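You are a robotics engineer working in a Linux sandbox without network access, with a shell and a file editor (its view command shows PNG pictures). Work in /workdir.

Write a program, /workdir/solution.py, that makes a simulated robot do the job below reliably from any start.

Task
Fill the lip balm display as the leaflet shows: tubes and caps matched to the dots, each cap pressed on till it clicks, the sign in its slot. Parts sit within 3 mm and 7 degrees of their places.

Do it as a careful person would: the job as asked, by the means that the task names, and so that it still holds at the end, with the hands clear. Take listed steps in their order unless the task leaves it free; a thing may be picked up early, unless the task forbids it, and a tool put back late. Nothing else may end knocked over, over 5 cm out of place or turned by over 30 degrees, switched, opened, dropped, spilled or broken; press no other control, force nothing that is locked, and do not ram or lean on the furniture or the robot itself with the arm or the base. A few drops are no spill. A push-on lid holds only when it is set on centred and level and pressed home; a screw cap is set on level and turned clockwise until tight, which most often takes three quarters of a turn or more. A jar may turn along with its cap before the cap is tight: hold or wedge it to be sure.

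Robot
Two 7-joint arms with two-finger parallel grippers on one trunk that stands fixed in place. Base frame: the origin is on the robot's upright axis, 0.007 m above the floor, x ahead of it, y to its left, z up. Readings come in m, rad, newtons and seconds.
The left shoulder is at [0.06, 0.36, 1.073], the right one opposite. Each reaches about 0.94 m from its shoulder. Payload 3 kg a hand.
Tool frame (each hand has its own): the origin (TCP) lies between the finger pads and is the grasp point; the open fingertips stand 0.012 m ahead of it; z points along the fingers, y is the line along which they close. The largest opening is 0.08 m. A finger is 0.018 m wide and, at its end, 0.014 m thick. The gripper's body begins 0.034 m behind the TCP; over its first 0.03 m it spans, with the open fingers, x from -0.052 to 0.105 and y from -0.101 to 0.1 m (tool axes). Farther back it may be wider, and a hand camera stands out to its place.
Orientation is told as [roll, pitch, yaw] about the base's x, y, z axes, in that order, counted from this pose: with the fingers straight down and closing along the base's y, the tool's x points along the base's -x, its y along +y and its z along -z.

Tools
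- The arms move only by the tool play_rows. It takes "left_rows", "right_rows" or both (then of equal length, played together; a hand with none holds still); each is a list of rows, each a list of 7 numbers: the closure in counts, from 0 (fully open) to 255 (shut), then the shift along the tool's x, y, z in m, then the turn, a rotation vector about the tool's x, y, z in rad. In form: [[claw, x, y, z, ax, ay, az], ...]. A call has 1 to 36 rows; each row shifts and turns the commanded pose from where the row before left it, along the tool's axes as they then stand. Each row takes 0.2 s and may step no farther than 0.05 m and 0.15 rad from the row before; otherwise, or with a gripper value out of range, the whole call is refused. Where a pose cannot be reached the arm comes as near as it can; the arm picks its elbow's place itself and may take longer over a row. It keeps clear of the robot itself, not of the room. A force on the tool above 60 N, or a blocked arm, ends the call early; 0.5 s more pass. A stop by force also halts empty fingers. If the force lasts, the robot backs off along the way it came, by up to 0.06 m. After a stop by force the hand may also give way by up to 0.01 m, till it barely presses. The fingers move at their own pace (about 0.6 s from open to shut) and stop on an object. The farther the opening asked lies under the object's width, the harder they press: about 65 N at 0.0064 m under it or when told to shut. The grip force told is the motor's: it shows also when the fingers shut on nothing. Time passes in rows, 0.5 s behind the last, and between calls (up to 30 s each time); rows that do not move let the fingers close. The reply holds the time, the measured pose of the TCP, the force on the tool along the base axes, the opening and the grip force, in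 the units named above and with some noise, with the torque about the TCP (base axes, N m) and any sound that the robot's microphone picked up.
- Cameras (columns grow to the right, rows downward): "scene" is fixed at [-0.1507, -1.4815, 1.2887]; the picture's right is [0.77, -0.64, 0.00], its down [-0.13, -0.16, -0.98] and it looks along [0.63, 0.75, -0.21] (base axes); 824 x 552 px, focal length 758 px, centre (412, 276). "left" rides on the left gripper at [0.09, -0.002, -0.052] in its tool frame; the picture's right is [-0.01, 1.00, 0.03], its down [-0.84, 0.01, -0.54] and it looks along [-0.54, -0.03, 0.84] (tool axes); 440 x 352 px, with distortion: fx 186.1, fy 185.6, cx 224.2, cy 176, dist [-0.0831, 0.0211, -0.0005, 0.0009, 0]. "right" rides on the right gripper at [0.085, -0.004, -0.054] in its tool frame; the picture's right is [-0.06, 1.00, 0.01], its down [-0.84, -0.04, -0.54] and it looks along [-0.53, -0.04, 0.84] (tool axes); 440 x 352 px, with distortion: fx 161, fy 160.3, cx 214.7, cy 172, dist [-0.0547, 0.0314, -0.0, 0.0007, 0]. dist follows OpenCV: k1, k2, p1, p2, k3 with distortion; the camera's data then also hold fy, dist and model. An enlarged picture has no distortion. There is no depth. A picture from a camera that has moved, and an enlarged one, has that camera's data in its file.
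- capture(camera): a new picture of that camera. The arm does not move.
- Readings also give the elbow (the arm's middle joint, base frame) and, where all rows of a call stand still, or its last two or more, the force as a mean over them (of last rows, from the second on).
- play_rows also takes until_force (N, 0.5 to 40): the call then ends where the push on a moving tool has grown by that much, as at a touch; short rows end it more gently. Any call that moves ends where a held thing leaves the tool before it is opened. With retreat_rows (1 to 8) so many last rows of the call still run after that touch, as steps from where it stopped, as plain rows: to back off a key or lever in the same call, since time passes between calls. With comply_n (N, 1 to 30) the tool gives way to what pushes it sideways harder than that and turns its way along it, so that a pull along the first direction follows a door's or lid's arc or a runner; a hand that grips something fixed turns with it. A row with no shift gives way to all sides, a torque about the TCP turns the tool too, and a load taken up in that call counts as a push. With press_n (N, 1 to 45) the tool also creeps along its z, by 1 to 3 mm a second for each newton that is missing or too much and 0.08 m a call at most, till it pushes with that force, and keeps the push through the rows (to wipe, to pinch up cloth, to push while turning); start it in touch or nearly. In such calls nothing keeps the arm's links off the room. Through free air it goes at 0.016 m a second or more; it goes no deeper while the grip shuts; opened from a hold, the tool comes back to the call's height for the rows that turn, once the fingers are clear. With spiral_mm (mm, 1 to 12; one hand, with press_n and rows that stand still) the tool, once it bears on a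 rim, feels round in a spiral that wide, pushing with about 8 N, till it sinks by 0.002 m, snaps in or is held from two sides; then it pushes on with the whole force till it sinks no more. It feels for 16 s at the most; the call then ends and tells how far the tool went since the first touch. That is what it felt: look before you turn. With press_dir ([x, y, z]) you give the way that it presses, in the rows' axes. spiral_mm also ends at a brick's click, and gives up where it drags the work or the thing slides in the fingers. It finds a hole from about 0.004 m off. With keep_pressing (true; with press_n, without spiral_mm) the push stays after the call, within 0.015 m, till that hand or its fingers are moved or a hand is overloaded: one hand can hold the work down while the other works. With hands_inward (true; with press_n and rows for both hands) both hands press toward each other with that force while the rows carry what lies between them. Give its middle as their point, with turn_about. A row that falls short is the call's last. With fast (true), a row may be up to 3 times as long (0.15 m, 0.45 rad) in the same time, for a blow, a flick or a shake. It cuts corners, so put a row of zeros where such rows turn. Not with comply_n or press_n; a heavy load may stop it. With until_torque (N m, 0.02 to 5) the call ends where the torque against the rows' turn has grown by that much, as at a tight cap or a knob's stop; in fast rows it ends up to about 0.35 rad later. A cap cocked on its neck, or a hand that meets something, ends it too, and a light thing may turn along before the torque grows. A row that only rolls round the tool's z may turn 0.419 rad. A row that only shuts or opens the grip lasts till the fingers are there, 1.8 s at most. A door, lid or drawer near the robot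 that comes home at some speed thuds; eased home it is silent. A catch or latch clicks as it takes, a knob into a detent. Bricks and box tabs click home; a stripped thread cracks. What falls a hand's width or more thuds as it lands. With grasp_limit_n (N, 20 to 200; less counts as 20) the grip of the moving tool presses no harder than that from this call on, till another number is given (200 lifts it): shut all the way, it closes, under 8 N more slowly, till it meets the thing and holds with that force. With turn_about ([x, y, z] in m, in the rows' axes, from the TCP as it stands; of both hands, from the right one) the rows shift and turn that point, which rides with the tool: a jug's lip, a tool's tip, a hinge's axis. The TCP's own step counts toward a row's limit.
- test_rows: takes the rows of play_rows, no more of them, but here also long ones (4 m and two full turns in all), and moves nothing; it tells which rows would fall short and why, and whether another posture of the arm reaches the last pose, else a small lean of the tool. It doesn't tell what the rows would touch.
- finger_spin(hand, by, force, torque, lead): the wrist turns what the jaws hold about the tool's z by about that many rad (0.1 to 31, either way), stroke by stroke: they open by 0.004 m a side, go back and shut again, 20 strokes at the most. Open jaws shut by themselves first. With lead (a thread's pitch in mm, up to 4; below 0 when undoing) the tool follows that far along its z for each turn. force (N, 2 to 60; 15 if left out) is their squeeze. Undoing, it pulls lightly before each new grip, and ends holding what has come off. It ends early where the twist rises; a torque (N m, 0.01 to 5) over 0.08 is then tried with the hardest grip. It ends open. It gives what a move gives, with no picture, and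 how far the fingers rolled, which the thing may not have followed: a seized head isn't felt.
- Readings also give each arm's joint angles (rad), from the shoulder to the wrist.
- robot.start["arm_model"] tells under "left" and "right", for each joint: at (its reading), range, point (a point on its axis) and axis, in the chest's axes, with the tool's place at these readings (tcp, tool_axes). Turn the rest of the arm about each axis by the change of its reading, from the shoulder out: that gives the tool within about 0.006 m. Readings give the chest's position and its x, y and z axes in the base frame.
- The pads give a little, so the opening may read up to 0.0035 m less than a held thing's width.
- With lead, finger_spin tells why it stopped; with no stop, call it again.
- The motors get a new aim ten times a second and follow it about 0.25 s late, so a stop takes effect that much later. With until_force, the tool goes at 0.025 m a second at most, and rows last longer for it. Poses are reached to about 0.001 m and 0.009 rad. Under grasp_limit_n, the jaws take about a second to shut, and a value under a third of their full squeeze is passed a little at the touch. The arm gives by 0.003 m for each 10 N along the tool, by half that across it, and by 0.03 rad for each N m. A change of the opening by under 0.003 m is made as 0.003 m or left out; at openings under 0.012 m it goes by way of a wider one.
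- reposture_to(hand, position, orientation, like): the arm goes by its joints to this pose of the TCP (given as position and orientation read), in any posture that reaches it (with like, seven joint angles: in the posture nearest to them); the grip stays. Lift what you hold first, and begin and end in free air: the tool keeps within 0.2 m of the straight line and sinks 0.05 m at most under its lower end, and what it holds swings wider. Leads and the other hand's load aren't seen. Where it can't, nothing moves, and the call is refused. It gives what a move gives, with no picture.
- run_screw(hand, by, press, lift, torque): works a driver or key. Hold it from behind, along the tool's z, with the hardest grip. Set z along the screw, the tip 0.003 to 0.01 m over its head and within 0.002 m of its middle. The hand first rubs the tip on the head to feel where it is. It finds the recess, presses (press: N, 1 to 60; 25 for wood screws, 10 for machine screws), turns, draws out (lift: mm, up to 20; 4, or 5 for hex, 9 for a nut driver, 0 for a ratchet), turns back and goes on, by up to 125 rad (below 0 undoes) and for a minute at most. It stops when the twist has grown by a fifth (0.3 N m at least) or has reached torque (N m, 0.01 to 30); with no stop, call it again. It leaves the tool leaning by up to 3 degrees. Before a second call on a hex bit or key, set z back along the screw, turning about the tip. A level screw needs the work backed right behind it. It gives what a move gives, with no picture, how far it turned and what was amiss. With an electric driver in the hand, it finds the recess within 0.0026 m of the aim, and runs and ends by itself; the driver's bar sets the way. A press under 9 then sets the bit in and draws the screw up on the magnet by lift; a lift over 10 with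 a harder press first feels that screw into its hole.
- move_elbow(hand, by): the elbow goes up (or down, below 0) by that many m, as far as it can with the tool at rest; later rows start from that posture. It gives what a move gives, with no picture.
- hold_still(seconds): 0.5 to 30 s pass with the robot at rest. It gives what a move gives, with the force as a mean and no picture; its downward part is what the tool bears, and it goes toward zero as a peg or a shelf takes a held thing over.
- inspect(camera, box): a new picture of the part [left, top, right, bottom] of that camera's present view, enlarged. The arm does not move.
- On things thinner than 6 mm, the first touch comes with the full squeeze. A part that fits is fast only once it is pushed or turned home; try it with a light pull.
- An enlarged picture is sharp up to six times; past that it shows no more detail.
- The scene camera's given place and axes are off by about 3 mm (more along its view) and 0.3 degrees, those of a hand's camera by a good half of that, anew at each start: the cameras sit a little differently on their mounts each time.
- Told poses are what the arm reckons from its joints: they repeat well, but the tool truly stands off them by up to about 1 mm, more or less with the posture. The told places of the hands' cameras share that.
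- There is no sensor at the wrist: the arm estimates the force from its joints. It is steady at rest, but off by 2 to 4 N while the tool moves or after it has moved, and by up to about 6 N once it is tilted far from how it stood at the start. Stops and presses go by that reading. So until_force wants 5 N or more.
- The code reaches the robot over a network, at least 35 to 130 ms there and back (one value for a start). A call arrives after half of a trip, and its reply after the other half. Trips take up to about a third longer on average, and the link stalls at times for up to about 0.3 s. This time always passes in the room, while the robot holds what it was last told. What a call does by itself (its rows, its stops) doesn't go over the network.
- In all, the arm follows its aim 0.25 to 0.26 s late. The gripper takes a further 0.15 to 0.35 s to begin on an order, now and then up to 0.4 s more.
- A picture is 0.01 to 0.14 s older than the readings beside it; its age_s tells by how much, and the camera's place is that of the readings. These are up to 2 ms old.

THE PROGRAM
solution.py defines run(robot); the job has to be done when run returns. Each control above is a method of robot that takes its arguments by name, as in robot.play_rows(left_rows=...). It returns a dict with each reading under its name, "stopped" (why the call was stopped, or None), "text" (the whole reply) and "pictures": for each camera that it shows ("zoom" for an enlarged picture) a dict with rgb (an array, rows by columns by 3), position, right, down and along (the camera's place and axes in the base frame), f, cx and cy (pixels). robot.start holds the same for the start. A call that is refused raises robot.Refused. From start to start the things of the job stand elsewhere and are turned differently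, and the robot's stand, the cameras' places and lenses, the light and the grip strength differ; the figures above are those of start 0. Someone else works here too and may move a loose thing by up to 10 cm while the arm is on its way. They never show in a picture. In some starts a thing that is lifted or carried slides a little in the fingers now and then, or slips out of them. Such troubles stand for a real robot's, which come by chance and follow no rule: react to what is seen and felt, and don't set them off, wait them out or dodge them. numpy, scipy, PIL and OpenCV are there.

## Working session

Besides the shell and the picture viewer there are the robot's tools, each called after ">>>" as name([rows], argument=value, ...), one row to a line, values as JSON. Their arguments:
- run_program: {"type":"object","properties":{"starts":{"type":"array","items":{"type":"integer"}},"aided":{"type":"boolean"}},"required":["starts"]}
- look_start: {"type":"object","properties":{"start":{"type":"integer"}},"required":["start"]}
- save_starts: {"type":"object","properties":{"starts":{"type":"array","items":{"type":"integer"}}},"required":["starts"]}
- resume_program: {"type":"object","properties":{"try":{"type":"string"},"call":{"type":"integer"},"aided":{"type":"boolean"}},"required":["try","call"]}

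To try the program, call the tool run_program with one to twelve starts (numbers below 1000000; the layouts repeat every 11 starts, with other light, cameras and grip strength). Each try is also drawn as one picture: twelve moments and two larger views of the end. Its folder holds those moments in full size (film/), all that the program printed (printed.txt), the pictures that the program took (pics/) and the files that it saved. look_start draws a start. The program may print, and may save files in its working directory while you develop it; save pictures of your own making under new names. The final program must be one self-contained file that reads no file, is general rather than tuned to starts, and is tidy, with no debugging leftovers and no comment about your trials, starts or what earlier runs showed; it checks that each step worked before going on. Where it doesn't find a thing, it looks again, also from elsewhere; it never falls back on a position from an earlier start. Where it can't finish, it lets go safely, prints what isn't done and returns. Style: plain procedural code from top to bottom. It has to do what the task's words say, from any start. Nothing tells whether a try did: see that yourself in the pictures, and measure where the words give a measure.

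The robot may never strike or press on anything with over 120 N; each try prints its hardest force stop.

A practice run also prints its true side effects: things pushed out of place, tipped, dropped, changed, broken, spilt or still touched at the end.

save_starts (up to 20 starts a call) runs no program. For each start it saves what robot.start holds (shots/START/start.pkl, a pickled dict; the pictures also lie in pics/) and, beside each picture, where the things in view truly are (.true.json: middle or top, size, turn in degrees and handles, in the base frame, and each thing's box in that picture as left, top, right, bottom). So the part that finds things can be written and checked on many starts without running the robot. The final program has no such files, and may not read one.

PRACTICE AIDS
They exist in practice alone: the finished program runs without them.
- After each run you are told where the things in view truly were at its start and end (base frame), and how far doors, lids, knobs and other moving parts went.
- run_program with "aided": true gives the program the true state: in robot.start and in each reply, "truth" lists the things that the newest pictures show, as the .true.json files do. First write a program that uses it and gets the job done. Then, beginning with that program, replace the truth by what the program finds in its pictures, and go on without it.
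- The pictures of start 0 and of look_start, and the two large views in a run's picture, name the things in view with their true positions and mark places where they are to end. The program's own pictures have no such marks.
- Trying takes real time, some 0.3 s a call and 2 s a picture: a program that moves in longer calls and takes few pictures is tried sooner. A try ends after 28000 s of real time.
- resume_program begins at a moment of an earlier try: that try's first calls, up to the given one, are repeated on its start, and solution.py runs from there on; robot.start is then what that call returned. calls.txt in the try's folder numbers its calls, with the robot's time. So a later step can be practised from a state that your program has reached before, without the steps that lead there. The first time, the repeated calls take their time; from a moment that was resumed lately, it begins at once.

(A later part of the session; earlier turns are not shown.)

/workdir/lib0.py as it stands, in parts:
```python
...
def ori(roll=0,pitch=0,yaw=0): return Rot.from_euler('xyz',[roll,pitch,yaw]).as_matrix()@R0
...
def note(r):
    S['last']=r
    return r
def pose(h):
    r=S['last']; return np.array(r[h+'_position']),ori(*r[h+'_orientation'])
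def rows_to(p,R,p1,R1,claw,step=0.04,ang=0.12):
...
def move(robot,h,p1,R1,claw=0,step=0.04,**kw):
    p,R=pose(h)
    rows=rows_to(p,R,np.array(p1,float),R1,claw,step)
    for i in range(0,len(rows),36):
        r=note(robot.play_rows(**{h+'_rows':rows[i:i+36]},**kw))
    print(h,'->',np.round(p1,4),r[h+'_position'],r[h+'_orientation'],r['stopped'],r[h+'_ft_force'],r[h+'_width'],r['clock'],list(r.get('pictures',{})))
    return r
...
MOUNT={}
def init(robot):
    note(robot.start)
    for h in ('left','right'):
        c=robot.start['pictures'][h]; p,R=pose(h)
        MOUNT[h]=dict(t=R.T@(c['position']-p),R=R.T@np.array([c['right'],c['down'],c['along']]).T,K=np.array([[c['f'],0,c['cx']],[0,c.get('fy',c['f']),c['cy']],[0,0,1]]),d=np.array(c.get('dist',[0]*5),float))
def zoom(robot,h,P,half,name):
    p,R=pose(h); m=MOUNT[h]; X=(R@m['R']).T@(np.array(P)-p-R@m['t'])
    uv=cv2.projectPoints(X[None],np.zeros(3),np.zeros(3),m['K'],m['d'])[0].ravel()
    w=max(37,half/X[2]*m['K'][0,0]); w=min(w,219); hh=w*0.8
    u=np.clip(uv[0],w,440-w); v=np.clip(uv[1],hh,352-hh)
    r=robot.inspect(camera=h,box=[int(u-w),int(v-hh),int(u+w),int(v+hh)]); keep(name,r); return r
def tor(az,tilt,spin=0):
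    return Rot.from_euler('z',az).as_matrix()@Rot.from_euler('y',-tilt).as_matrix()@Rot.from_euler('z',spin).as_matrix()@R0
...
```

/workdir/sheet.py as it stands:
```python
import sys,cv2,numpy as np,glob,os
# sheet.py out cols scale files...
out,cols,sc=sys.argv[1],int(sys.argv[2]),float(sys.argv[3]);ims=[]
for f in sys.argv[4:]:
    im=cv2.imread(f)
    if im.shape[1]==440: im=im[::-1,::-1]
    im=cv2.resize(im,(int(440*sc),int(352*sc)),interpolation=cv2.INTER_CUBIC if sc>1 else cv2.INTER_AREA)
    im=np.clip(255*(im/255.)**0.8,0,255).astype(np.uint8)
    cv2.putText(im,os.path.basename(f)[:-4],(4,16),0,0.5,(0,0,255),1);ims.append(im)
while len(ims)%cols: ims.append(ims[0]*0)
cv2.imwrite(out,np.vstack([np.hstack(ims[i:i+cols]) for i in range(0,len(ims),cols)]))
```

```bash
cd /workdir; d=runs/003_start1; grep -- '->' $d/printed.txt | cut -c1-150 | head -18; python3 sheet.py v/a.png 4 1.1 $d/{s1,s2,s3,s4,g1,g2,g3,g4,c1,t1,t2,h1,h2,h3}_zoom.png $d/c2_right.png
```

```text
left -> [0.6  0.35 1.05] [0.6007, 0.3491, 1.0507] [0.0, 0.0, 0.0] None [0.0, -0.8, 0.6] 0.0799 2.3 []
right -> [ 0.78 -0.06  0.93] [0.7799, -0.0598, 0.9311] [-0.002, -0.098, 0.299] None [0.2, -0.3, -0.6] 0.0799 5.7 []
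right -> [ 0.74 -0.04  0.93] [0.7405, -0.0407, 0.9302] [0.298, 0.002, -1.368] None [0.5, 1.3, -0.4] 0.0799 9.2 []
right -> [ 0.8  -0.04  0.9 ] [0.7764, -0.0391, 0.9101] [0.206, 0.331, -2.215] None [-0.5, 0.7, 0.0] 0.0799 12.6 []
right -> [ 0.83 -0.3   0.9 ] [0.7774, -0.0426, 0.9107] [0.208, 0.333, -2.226] None [-0.8, 0.7, -0.7] 0.0799 13.6 []
right -> [ 0.8  -0.35  0.9 ] [0.8, -0.3496, 0.9001] [0.206, 0.004, -1.461] None [-0.9, 0.4, 0.5] 0.0799 16.0 []
right -> [ 0.72 -0.3   0.9 ] [0.721, -0.2997, 0.8997] [-0.003, 0.0, -0.005] None [0.2, -0.4, 0.4] 0.0799 19.3 []
right -> [ 0.7 -0.2  0.8] [0.6999, -0.2009, 0.799] [-0.002, -0.198, -0.003] None [-0.1, -0.6, 0.3] 0.0799 20.7 []
right -> [ 0.7  -0.2   0.95] [0.7, -0.1998, 0.9506] [0.002, -0.004, 0.004] None [-0.7, -0.4, -0.9] 0.0799 22.3 []
left -> [0.72 0.14 0.95] [0.7197, 0.143, 0.9502] [0.0, -0.002, 0.0] None [0.7, -2.1, 0.5] 0.0799 25.1 []
left -> [0.7  0.14 0.85] [0.6995, 0.1384, 0.8487] [0.004, -0.242, 0.002] None [1.2, 0.9, 1.1] 0.0799 27.0 []
left -> [0.6 0.3 1. ] [0.5997, 0.301, 0.9989] [-0.007, -0.007, -0.003] None [1.8, -0.9, -0.2] 0.0799 29.2 []
right -> [ 0.62 -0.08  1.02] [0.6199, -0.0794, 1.0205] [0.002, 0.002, 0.0] None [0.7, -1.0, 0.1] 0.02 30.8 []
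left -> [0.62 0.22 1.05] [0.6203, 0.22, 1.0504] [-0.003, -0.949, -1.566] None [2.2, 0.7, 0.9] 0.0799 34.5 []
right -> [ 0.62 -0.08  1.02] [0.6202, -0.0794, 1.0204] [0.002, -0.004, -1.575] None [-0.2, 0.0, 0.5] 0.02 38.0 []
left -> [0.6  0.35 1.05] [0.5994, 0.3502, 1.0503] [0.003, 0.004, 0.003] None [1.1, -2.0, 0.3] 0.0799 41.9 []
right -> [ 0.7  -0.04  0.85] [0.6996, -0.0402, 0.8496] [-0.003, 0.003, 0.0] None [0.6, -1.2, 2.0] 0.0 45.4 []
right -> [ 0.71  -0.04   0.782] [0.71, -0.0398, 0.7822] [0.005, 0.001, -0.002] None [0.8, 0.1, 1.6] 0.0 46.4 []
```

View /workdir/v/a.png

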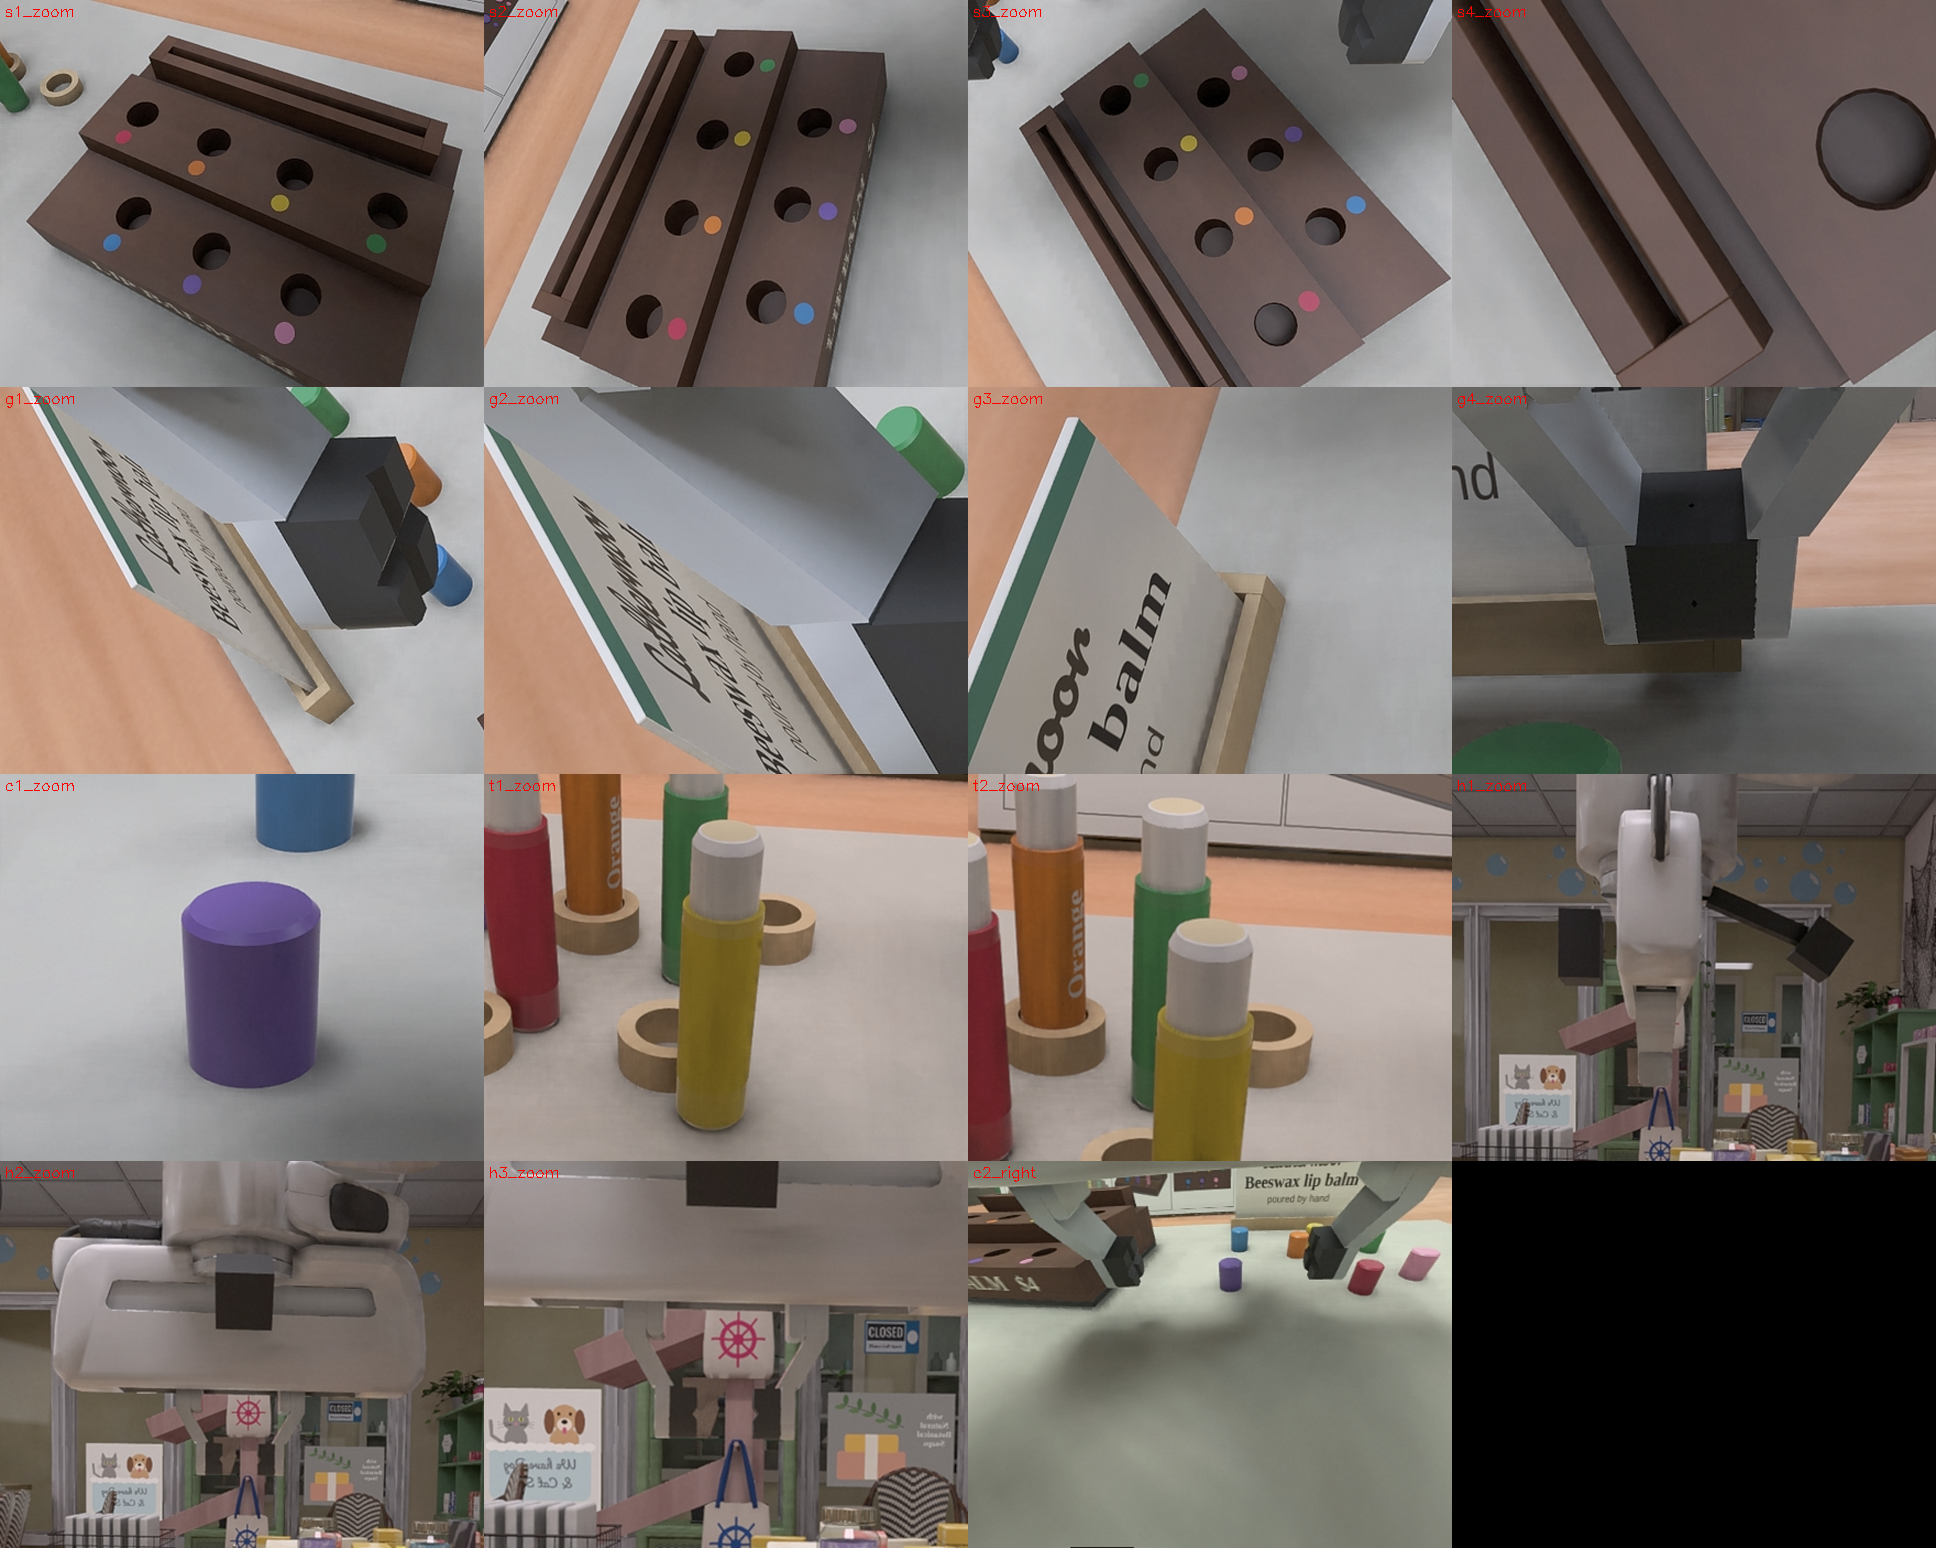

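```bash
cd /workdir; cat lib0.py > solution.py; cat >> solution.py <<'E'
def campose(h,P,d,dist,up=(0,0,1)):
    # tool pose such that the camera looks along d at P from dist
    d=np.array(d,float);d/=np.linalg.norm(d); dn=np.array(up,float);dn-=d*(dn@d);dn/=np.linalg.norm(dn)
    Rc=np.array([np.cross(dn,d),dn,d]).T
    R=Rc@MOUNT[h]['R'].T
    return np.array(P)-d*dist-R@MOUNT[h]['t'],R
def run(robot):
    init(robot)
    T=np.array([0.58,-0.08,1.02])
    move(robot,'left',[0.58,0.35,1.05],ori())
    move(robot,'right',T,tor(0,0,-np.pi/2),claw=150)
    p,R=campose('left',T,[0,-1,0],0.27); move(robot,'left',p,R)
    zoom(robot,'left',T+[0,0,0.01],0.03,'p1')
    zoom(robot,'left',T+[0,0,0.06],0.11,'p1b')
    move(robot,'right',T,tor(0,0,-np.pi/4),claw=100)
    zoom(robot,'left',T+[0,0,0.0],0.03,'p2')
    move(robot,'right',T,tor(0,0,0),claw=100)
    zoom(robot,'left',T+[0.0,0,0.02],0.045,'p3')
    zoom(robot,'left',T+[-0.02,0,0.06],0.11,'p3b')
    move(robot,'right',T+[0,0.0,0],tor(np.pi/2,np.pi/2*0.97,0),claw=150)
    zoom(robot,'left',T,0.03,'p4')
    zoom(robot,'right',T+0.0,0.025,'p5')
    r=note(robot.play_rows(right_rows=[[205,0,0,0,0,0,0]]*3)); print(r['right_width'])
    zoom(robot,'right',T+0.0,0.02,'p6')
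E
```

```text
(no output)
```

>>> run_program(starts=[10])

```text
start 10: the program ran to its end; ended at 19 s after 15 calls; force stops 0; side effects: none; picture: runs/004_start10/film.png
truly, at the start (base frame, m): lip balm display stand middle [0.777, 0.019, 0.777], turned -93.0 degrees; open lip balm tube middle [0.769, 0.311, 0.779], turned -154.0 degrees; open lip balm tube middle [0.834, 0.335, 0.779], turned 172.0 degrees; open lip balm tube middle [0.822, 0.212, 0.779], turned 94.0 degrees; open lip balm tube middle [0.747, 0.257, 0.779], turned -43.0 degrees; open lip balm tube middle [0.744, 0.222, 0.779], turned -17.0 degrees; open lip balm tube middle [0.831, 0.26, 0.779], turned -1.0 degrees; open lip balm tube middle [0.806, 0.181, 0.779], turned -158.0 degrees; header sign middle [0.897, -0.224, 0.791], turned 91.0 degrees; lip balm cap middle [0.802, -0.211, 0.757], turned 132.0 degrees; lip balm cap middle [0.738, -0.256, 0.757], turned -71.0 degrees; lip balm cap middle [0.802, -0.267, 0.757], turned 45.0 degrees; lip balm cap middle [0.733, -0.165, 0.757], turned 13.0 degrees; lip balm cap middle [0.808, -0.296, 0.757], turned 85.0 degrees; lip balm cap middle [0.801, -0.166, 0.757], turned -36.0 degrees; lip balm cap middle [0.747, -0.214, 0.757], turned -36.0 degrees
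truly, at the end (base frame, m): lip balm display stand middle [0.777, 0.019, 0.777], turned -93.0 degrees; open lip balm tube middle [0.769, 0.311, 0.779], turned -154.0 degrees; open lip balm tube middle [0.834, 0.335, 0.779], turned 172.0 degrees; open lip balm tube middle [0.822, 0.212, 0.779], turned 94.0 degrees; open lip balm tube middle [0.747, 0.257, 0.779], turned -43.0 degrees; open lip balm tube middle [0.744, 0.222, 0.779], turned -17.0 degrees; open lip balm tube middle [0.831, 0.26, 0.779], turned -1.0 degrees; open lip balm tube middle [0.806, 0.181, 0.779], turned -158.0 degrees; header sign middle [0.897, -0.224, 0.791], turned 91.0 degrees; lip balm cap middle [0.802, -0.211, 0.757], turned 132.0 degrees; lip balm cap middle [0.738, -0.256, 0.757], turned -71.0 degrees; lip balm cap middle [0.802, -0.267, 0.757], turned 45.0 degrees; lip balm cap middle [0.733, -0.165, 0.757], turned 13.0 degrees; lip balm cap middle [0.808, -0.296, 0.757], turned 85.0 degrees; lip balm cap middle [0.801, -0.166, 0.757], turned -36.0 degrees; lip balm cap middle [0.747, -0.214, 0.757], turned -36.0 degrees
left -> [0.58 0.35 1.05] [0.5799, 0.3506, 1.0498] [-0.003, 0.002, 0.0] None [0.3, 0.2, -0.9] 0.0799 1.6 []
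right -> [ 0.58 -0.08  1.02] [0.5794, -0.0801, 1.0211] [0.0, 0.003, -1.578] None [0.4, -0.9, -0.2] 0.0326 4.9 []
left -> [0.5768 0.1045 1.0644] [0.5766, 0.1042, 1.0646] [0.115, -1.014, -1.642] None [-0.2, 1.6, -1.2] 0.0799 8.7 []
right -> [ 0.58 -0.08  1.02] [0.5809, -0.0797, 1.02] [0.0, -0.003, -0.78] None [0.8, -0.5, -1.3] 0.049 10.9 []
right -> [ 0.58 -0.08  1.02] [0.5804, -0.0798, 1.0198] [0.0, -0.002, -0.003] None [0.8, -0.5, -0.2] 0.049 12.9 []
right -> [ 0.58 -0.08  1.02] [0.5798, -0.0806, 1.0198] [0.087, -1.52, 1.483] None [-0.2, -1.8, 0.1] 0.0326 17.4 []
0.0156
```

```bash
cd /workdir; d=runs/004_start10; python3 sheet.py v/a.png 4 1.1 $d/{p1,p1b,p2,p3,p3b,p4,p5,p6}_zoom.png
```

```text
(no output)
```

View /workdir/v/a.png

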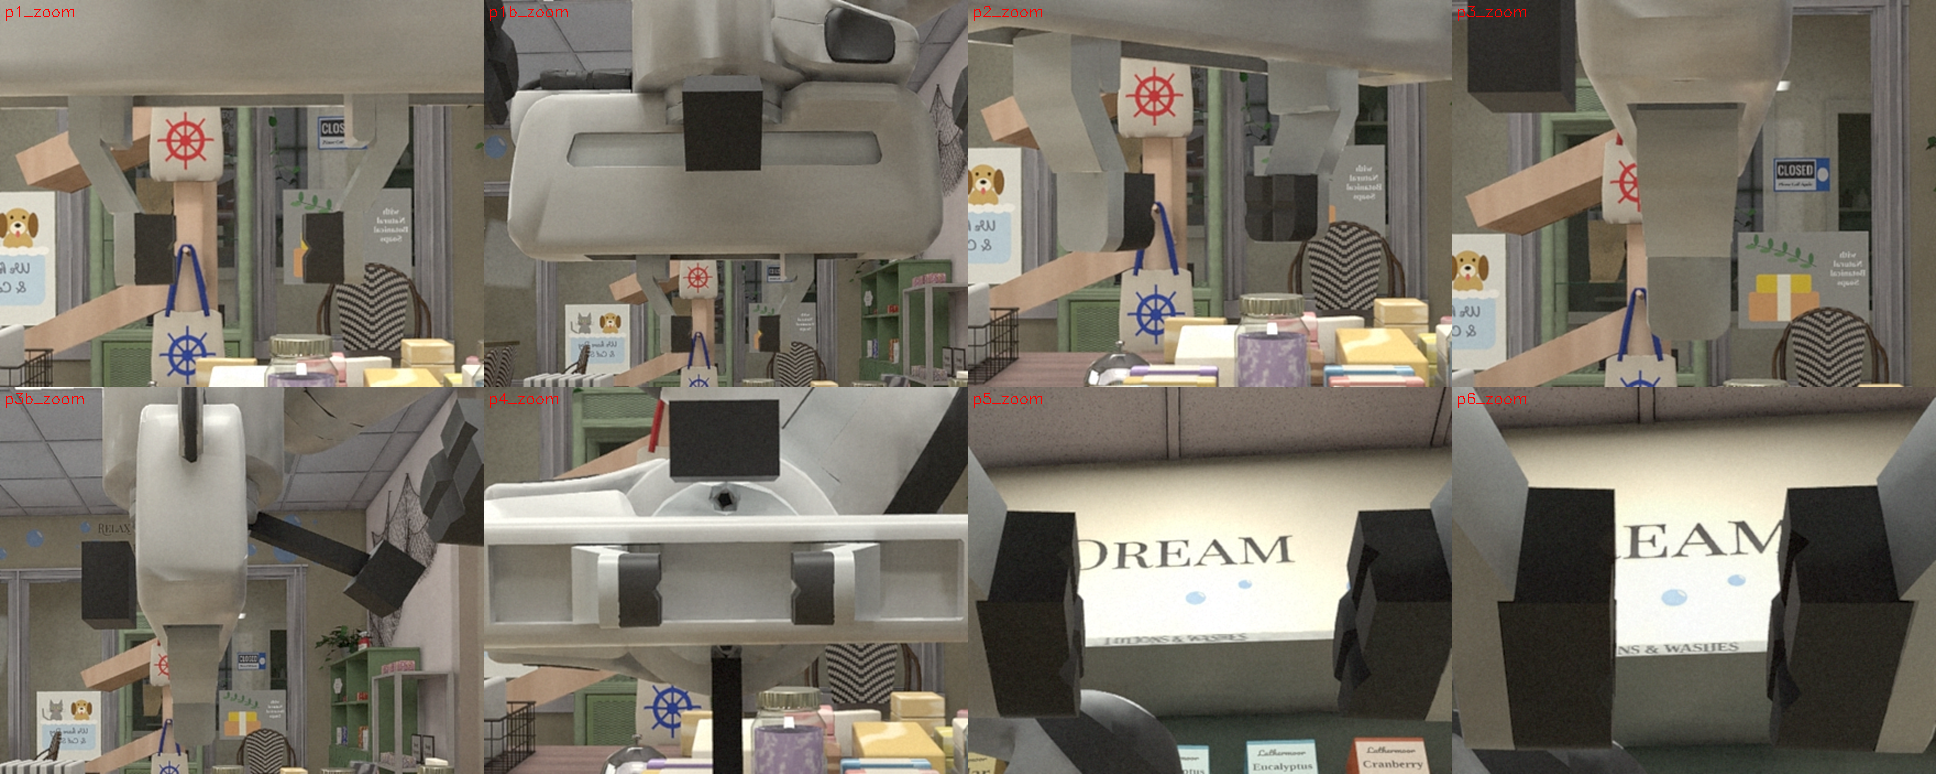

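```bash
cd /workdir; cat > geo.py <<'E'
import pickle,numpy as np,cv2
from lib0 import ori
def load(f):
    r=pickle.load(open(f,'rb')); p=list(r['pictures'].values())[0]; p['r']=r; return p
def Rc(p): return np.array([p['right'],p['down'],p['along']]).T
def proj(p,X):
    Y=(np.asarray(X)-p['position'])@Rc(p); return np.stack([p['cx']+p['f']*Y[...,0]/Y[...,2],p['cy']+p['f']*Y[...,1]/Y[...,2]],-1)
def ray(p,uv):
    uv=np.asarray(uv,float); d=np.stack([(uv[...,0]-p['cx'])/p['f'],(uv[...,1]-p['cy'])/p['f'],np.ones(uv.shape[:-1])],-1)@Rc(p).T; return d/np.linalg.norm(d,axis=-1,keepdims=True)
def ortho(p,O,ex,ey,xr,yr,res,grid=0.01,gam=0.6):
    xs=np.arange(xr[0],xr[1],res);ys=np.arange(yr[0],yr[1],res)
    X=np.asarray(O)+xs[None,:,None]*np.asarray(ex)+ys[:,None,None]*np.asarray(ey)
    uv=proj(p,X).astype(np.float32)
    im=cv2.remap(p['rgb'][:,:,::-1].copy(),uv[...,0],uv[...,1],cv2.INTER_CUBIC)
    im=np.clip(255*(im/255.)**gam,0,255).astype(np.uint8); o=im.copy()
    for g in np.arange(np.ceil(xr[0]/grid),xr[1]/grid):
        u=int(round((g*grid-xr[0])/res)); cv2.line(o,(u,0),(u,im.shape[0]),(0,255,0),1); cv2.putText(im,str(int(round(g*grid*1000))),(u+1,10),0,0.35,(0,0,255),1); cv2.putText(o,str(int(round(g*grid*1000))),(u+1,10),0,0.35,(0,0,255),1)
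    for g in np.arange(np.ceil(yr[0]/grid),yr[1]/grid):
        v=int(round((g*grid-yr[0])/res)); cv2.line(o,(0,v),(im.shape[1],v),(0,255,0),1); cv2.putText(im,str(int(round(g*grid*1000))),(1,v-1),0,0.35,(0,0,255),1); cv2.putText(o,str(int(round(g*grid*1000))),(1,v-1),0,0.35,(0,0,255),1)
    return cv2.addWeighted(im,0.7,o,0.3,0)
def hcat(ims):
    H=max(i.shape[0] for i in ims); return np.hstack([np.pad(i,((0,H-i.shape[0]),(0,4),(0,0))) for i in ims])
E
python3 - <<'E'
from geo import *
d='runs/004_start10/'
ims=[]
for n,ax,xr,yr,res,g in [('p1',1,(-0.05,0.05),(-0.045,0.02),0.00015,0.005),('p3b',0,(-0.06,0.11),(-0.13,0.02),0.00035,0.01),('p3',0,(-0.04,0.03),(-0.045,0.02),0.00015,0.005)]:
    p=load(d+n+'.pkl'); r=p['r']; R=ori(*r['right_orientation']); T=np.array(r['right_position'])
    O=T+ (R[:,1]*0.03 if n=='p3' else 0)
    ims.append(ortho(p,O,R[:,ax],R[:,2],xr,yr,res,g))
cv2.imwrite('v/a.png',hcat(ims))
E
python3 - <<'E'
from geo import *
from scipy import ndimage as ni
d='runs/003_start1/'
P=[load(d+n+'.pkl') for n in ('s1','s2','s3')]
# rough dots picked by colour
def dots(p):
    hsv=cv2.cvtColor(p['rgb'],cv2.COLOR_RGB2HSV).astype(float); 
    m=(hsv[...,1]>60)&(hsv[...,2]>75)&((hsv[...,1]>95)|(hsv[...,2]>110))
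    lab,n=ni.label(m);o=[]
    for i in range(1,n+1):
        ys,xs=np.nonzero(lab==i)
        if 90<len(ys)<400: o.append((round(xs.mean(),1),round(ys.mean(),1),len(ys),np.median(p['rgb'][ys,xs],0).tolist()))
    return o
for p in P: print(p['f'],p['position'],dots(p))
E
```

```text
408.0 [ 0.6925 -0.0898  0.9748] [(np.float64(180.8), np.float64(48.5), 263, [117.0, 74.0, 100.0]), (np.float64(264.9), np.float64(92.5), 212, [73.0, 59.0, 115.0]), (np.float64(337.6), np.float64(130.3), 188, [48.0, 92.0, 144.0]), (np.float64(184.9), np.float64(166.2), 203, [121.0, 104.0, 33.0]), (np.float64(260.8), np.float64(198.4), 176, [143.0, 79.0, 41.0]), (np.float64(327.3), np.float64(226.3), 197, [129.0, 47.0, 63.0]), (np.float64(384.2), np.float64(272.3), 331, [166.0, 147.0, 121.0])]
427.7 [0.7044 0.0416 0.9796] [(np.float64(264.0), np.float64(52.4), 326, [152.0, 51.0, 74.0]), (np.float64(148.6), np.float64(66.1), 281, [58.0, 106.0, 162.0]), (np.float64(231.7), np.float64(146.4), 289, [172.0, 98.0, 49.0]), (np.float64(126.7), np.float64(158.9), 197, [88.0, 70.0, 139.0]), (np.float64(204.7), np.float64(224.7), 154, [116.0, 100.0, 31.0])]
403.4 [0.805  0.0222 0.9876] [(np.float64(129.5), np.float64(77.2), 308, [163.0, 69.0, 93.0]), (np.float64(188.5), np.float64(154.5), 289, [183.0, 106.0, 62.0]), (np.float64(86.8), np.float64(164.6), 226, [64.0, 115.0, 174.0]), (np.float64(238.8), np.float64(220.2), 185, [136.0, 119.0, 41.0]), (np.float64(143.6), np.float64(228.9), 153, [59.0, 47.0, 92.0]), (np.float64(403.7), np.float64(306.7), 317, [43.0, 69.0, 101.0])]Traceback (most recent call last):
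  File "<stdin>", line 5, in <module>
KeyError: 'right_orientation'
```

View /workdir/v/a.png

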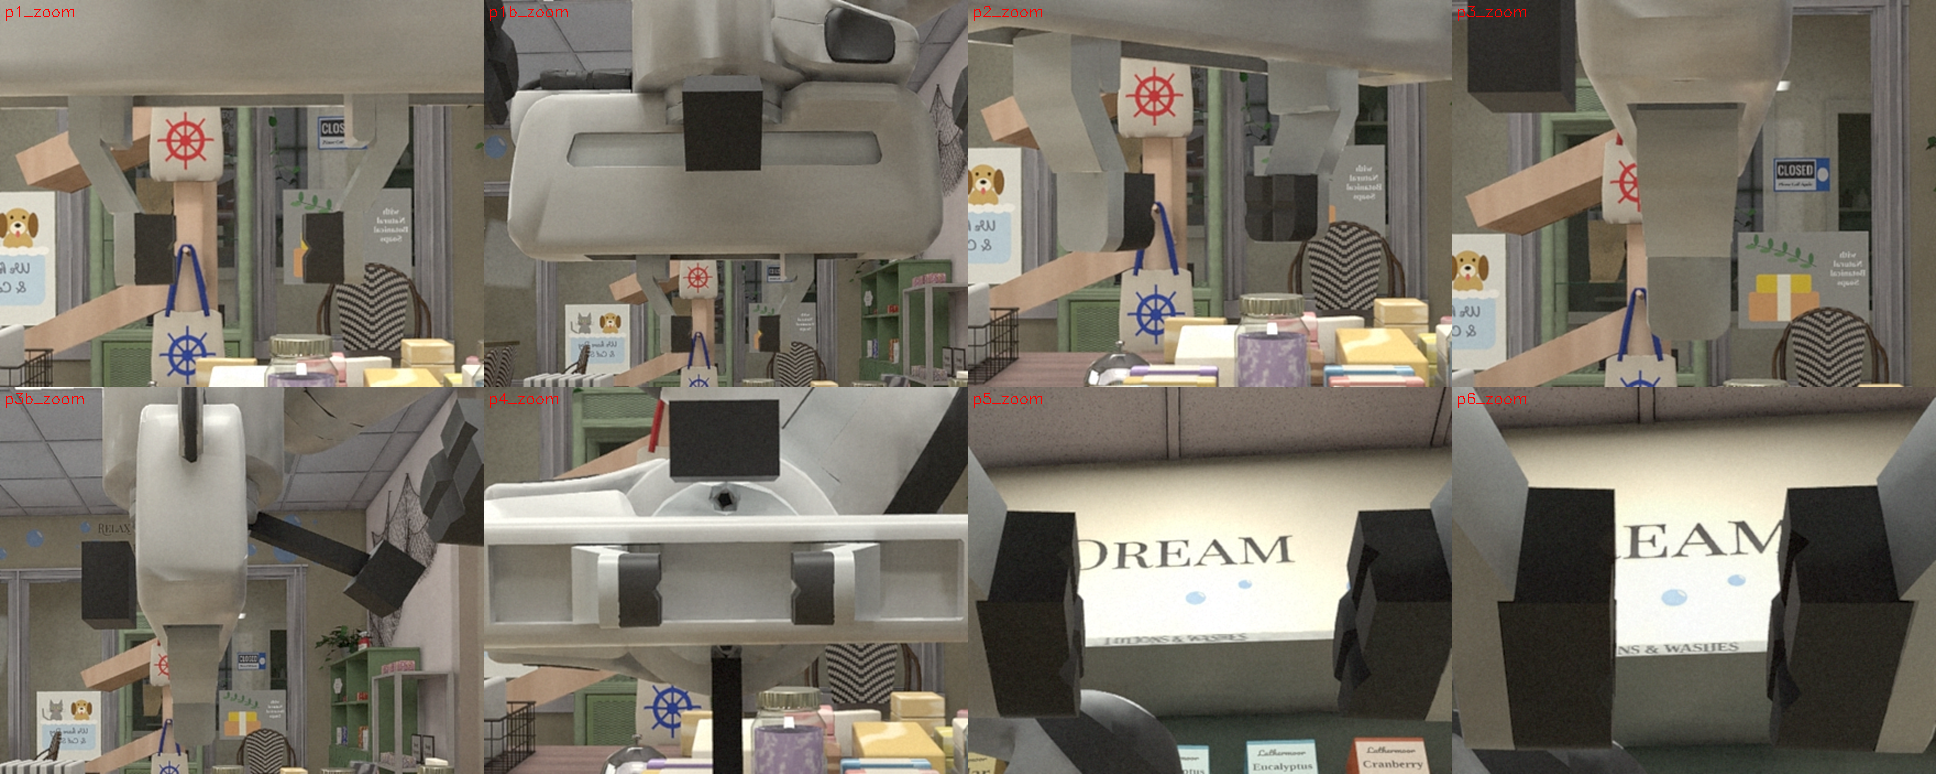

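```bash
cd /workdir; python3 - <<'E'
from geo import *
d='runs/004_start10/'
print(load(d+'p1.pkl')['r'].keys())
ims=[]
for n,T,o,ax,xr,yr,res,g in [('p1',[0.5794, -0.0801, 1.0211],[0.0, 0.003, -1.578],1,(-0.05,0.05),(-0.045,0.02),0.00015,0.005),('p3b',[0.5804, -0.0798, 1.0198],[0,-0.002,-0.003],0,(-0.06,0.11),(-0.13,0.02),0.00035,0.01),('p3',[0.5804, -0.0798, 1.0198],[0,-0.002,-0.003],0,(-0.04,0.03),(-0.045,0.02),0.00015,0.005)]:
    p=load(d+n+'.pkl'); R=ori(*o); T=np.array(T)
    O=T+ (R[:,1]*0.03 if n=='p3' else 0)
    ims.append(ortho(p,O,R[:,ax],R[:,2],xr,yr,res,g))
cv2.imwrite('v/a.png',hcat(ims))
from scipy.optimize import least_squares
d='runs/003_start1/'
P=[load(d+n+'.pkl') for n in ('s1','s2','s3')]
obs={'pink':{0:(180.8,48.5)},'purple':{0:(264.9,92.5),1:(126.7,158.9),2:(143.6,228.9)},'blue':{0:(337.6,130.3),1:(148.6,66.1),2:(86.8,164.6)},'yellow':{0:(184.9,166.2),1:(204.7,224.7),2:(238.8,220.2)},'orange':{0:(260.8,198.4),1:(231.7,146.4),2:(188.5,154.5)},'red':{0:(327.3,226.3),1:(264,52.4),2:(129.5,77.2)}}
a=np.radians(-8);n=np.array([np.cos(a),np.sin(a),0]);u=np.array([-n[1],n[0],0]);c=np.array([0.787,-0.039,0.758])
for k,o in obs.items():
    if len(o)<2: continue
    s=least_squares(lambda X:np.concatenate([proj(P[i],X)-o[i] for i in o]),[0.78,0,0.79]); X=s.x-c
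    print(k,np.round([X@n*1e3,X@u*1e3,X[2]*1e3],1),np.round(s.fun,1))
E
```

```text
dict_keys(['stopped', 'text', '5.77 times; it has an f, cx and cy of its own', 'pictures'])
purple [-48.3  -0.2  24.7] [ 2.2 -1.   0.2  0.2  2.5 -0.2]
blue [-48.3  42.7  24.5] [ 2.6 -0.7  0.  -0.3  2.9  0.2]
yellow [ -5.5 -21.6  38.8] [ 1.6 -1.   0.1  0.1  1.9  0.1]
orange [-5.6 21.3 38.9] [ 2.  -1.   0.1 -0.2  2.2  0.2]
red [-5.6 64.2 38.9] [ 2.4 -0.8  0.2 -0.9  2.6  0.8]
```

View /workdir/v/a.png

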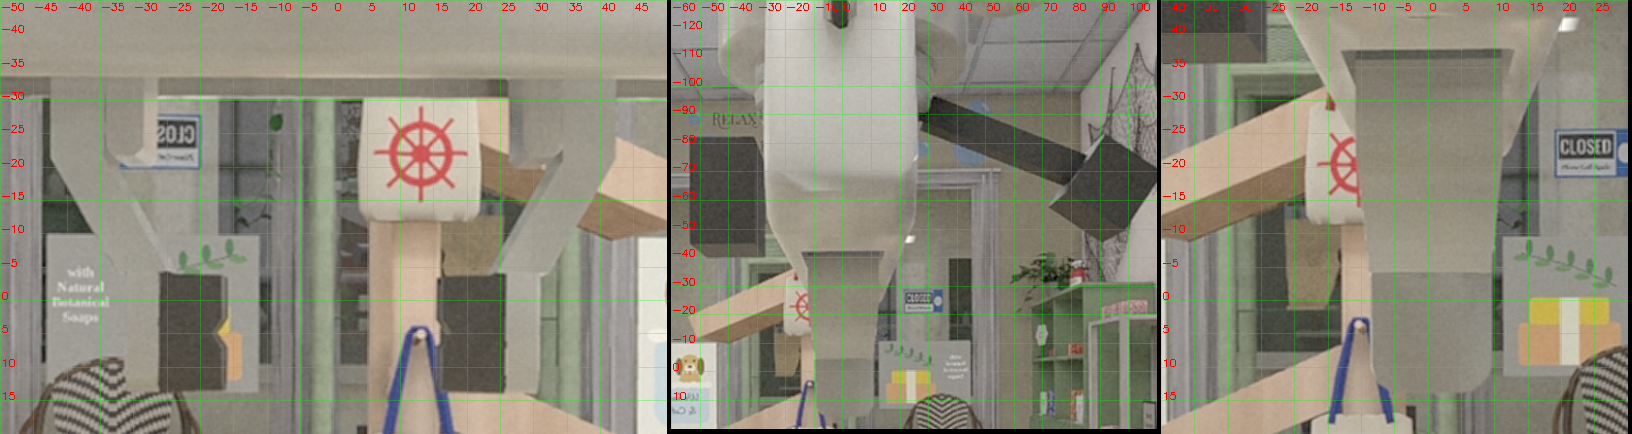

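```bash
cd /workdir; python3 - <<'E'
from geo import *
from scipy.optimize import least_squares
from scipy.spatial.transform import Rotation as Rot
d='runs/003_start1/'
P=[load(d+n+'.pkl') for n in ('s1','s2','s3','s4')]
obs={'purple':{0:(264.9,92.5),1:(126.7,158.9),2:(143.6,228.9)},'blue':{0:(337.6,130.3),1:(148.6,66.1),2:(86.8,164.6)},'yellow':{0:(184.9,166.2),1:(204.7,224.7),2:(238.8,220.2)},'orange':{0:(260.8,198.4),1:(231.7,146.4),2:(188.5,154.5)},'red':{0:(327.3,226.3),1:(264,52.4),2:(129.5,77.2)}}
def corr(p,x):
    q=dict(p);R=Rc(p);q['position']=p['position']+R@x[:3];R=R@Rot.from_rotvec(x[3:6]).as_matrix();q['right'],q['down'],q['along']=R.T;return q
def f(x):
    Q=[corr(p,x) for p in P]
    return np.concatenate([(proj(Q[i],x[6+3*j:9+3*j])-o[i])/0.3 for j,o in enumerate(obs.values()) for i in o]+[x[:3]/0.002,x[3:6]/0.003])
s=least_squares(f,[0]*6+[0.78,0,0.79]*5,x_scale=0.001);print(s.x[:6]*1e3,np.round(s.fun,1))
X=s.x[6:].reshape(-1,3);u=X[4]-X[2];u[2]=0;u/=np.linalg.norm(u);n=np.array([u[1],-u[0],0]);c=np.array([0.787,-0.039,0.758]);print(np.degrees(np.arctan2(n[1],n[0])))
print(np.round((X-c)@np.array([n,u,[0,0,1]]).T*1e3,1))
Q=[corr(p,s.x) for p in P]
pickle.dump((Q,n,u,c),open('v/q.pkl','wb'))
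zf,zb=X[:2,2].mean(),X[2:,2].mean()
row=lambda z,xr,I:np.vstack([ortho(Q[i],[c[0],c[1],z],-u,-n,(-0.095,0.095),xr,0.0002,0.01) for i in I])
cv2.imwrite('v/a.png',np.hstack([np.vstack([row(0.758+0.056,(-0.065,-0.025),[0,2]),row(zb,(-0.04,0.025),[0,2])]),np.vstack([row(0.758+0.056,(-0.065,-0.025),[1,3]),row(zf,(0.0,0.065),[0,2])])]))
E
```

```text
[0.80294419 1.37019155 2.47317513 0.64599433 2.81925042 1.82766441] [ 0.2 -0.3  0.1  0.5 -0.2 -0.5  0.3  0.2 -0.4  0.   0.4 -0.1 -0.4  0.2
 -0.   0.2 -0.6 -0.2  0.  -0.1  0.   0.3 -0.2 -0.3  0.1 -0.   0.2 -0.5
  0.4  0.5  0.4  0.7  1.2  0.2  0.9  0.6]
-8.06152534503864
[[-47.   -0.1  28.9]
 [-47.   41.6  28.7]
 [ -5.3 -20.8  42.9]
 [ -5.3  20.8  42.9]
 [ -5.3  62.4  42.9]]
```

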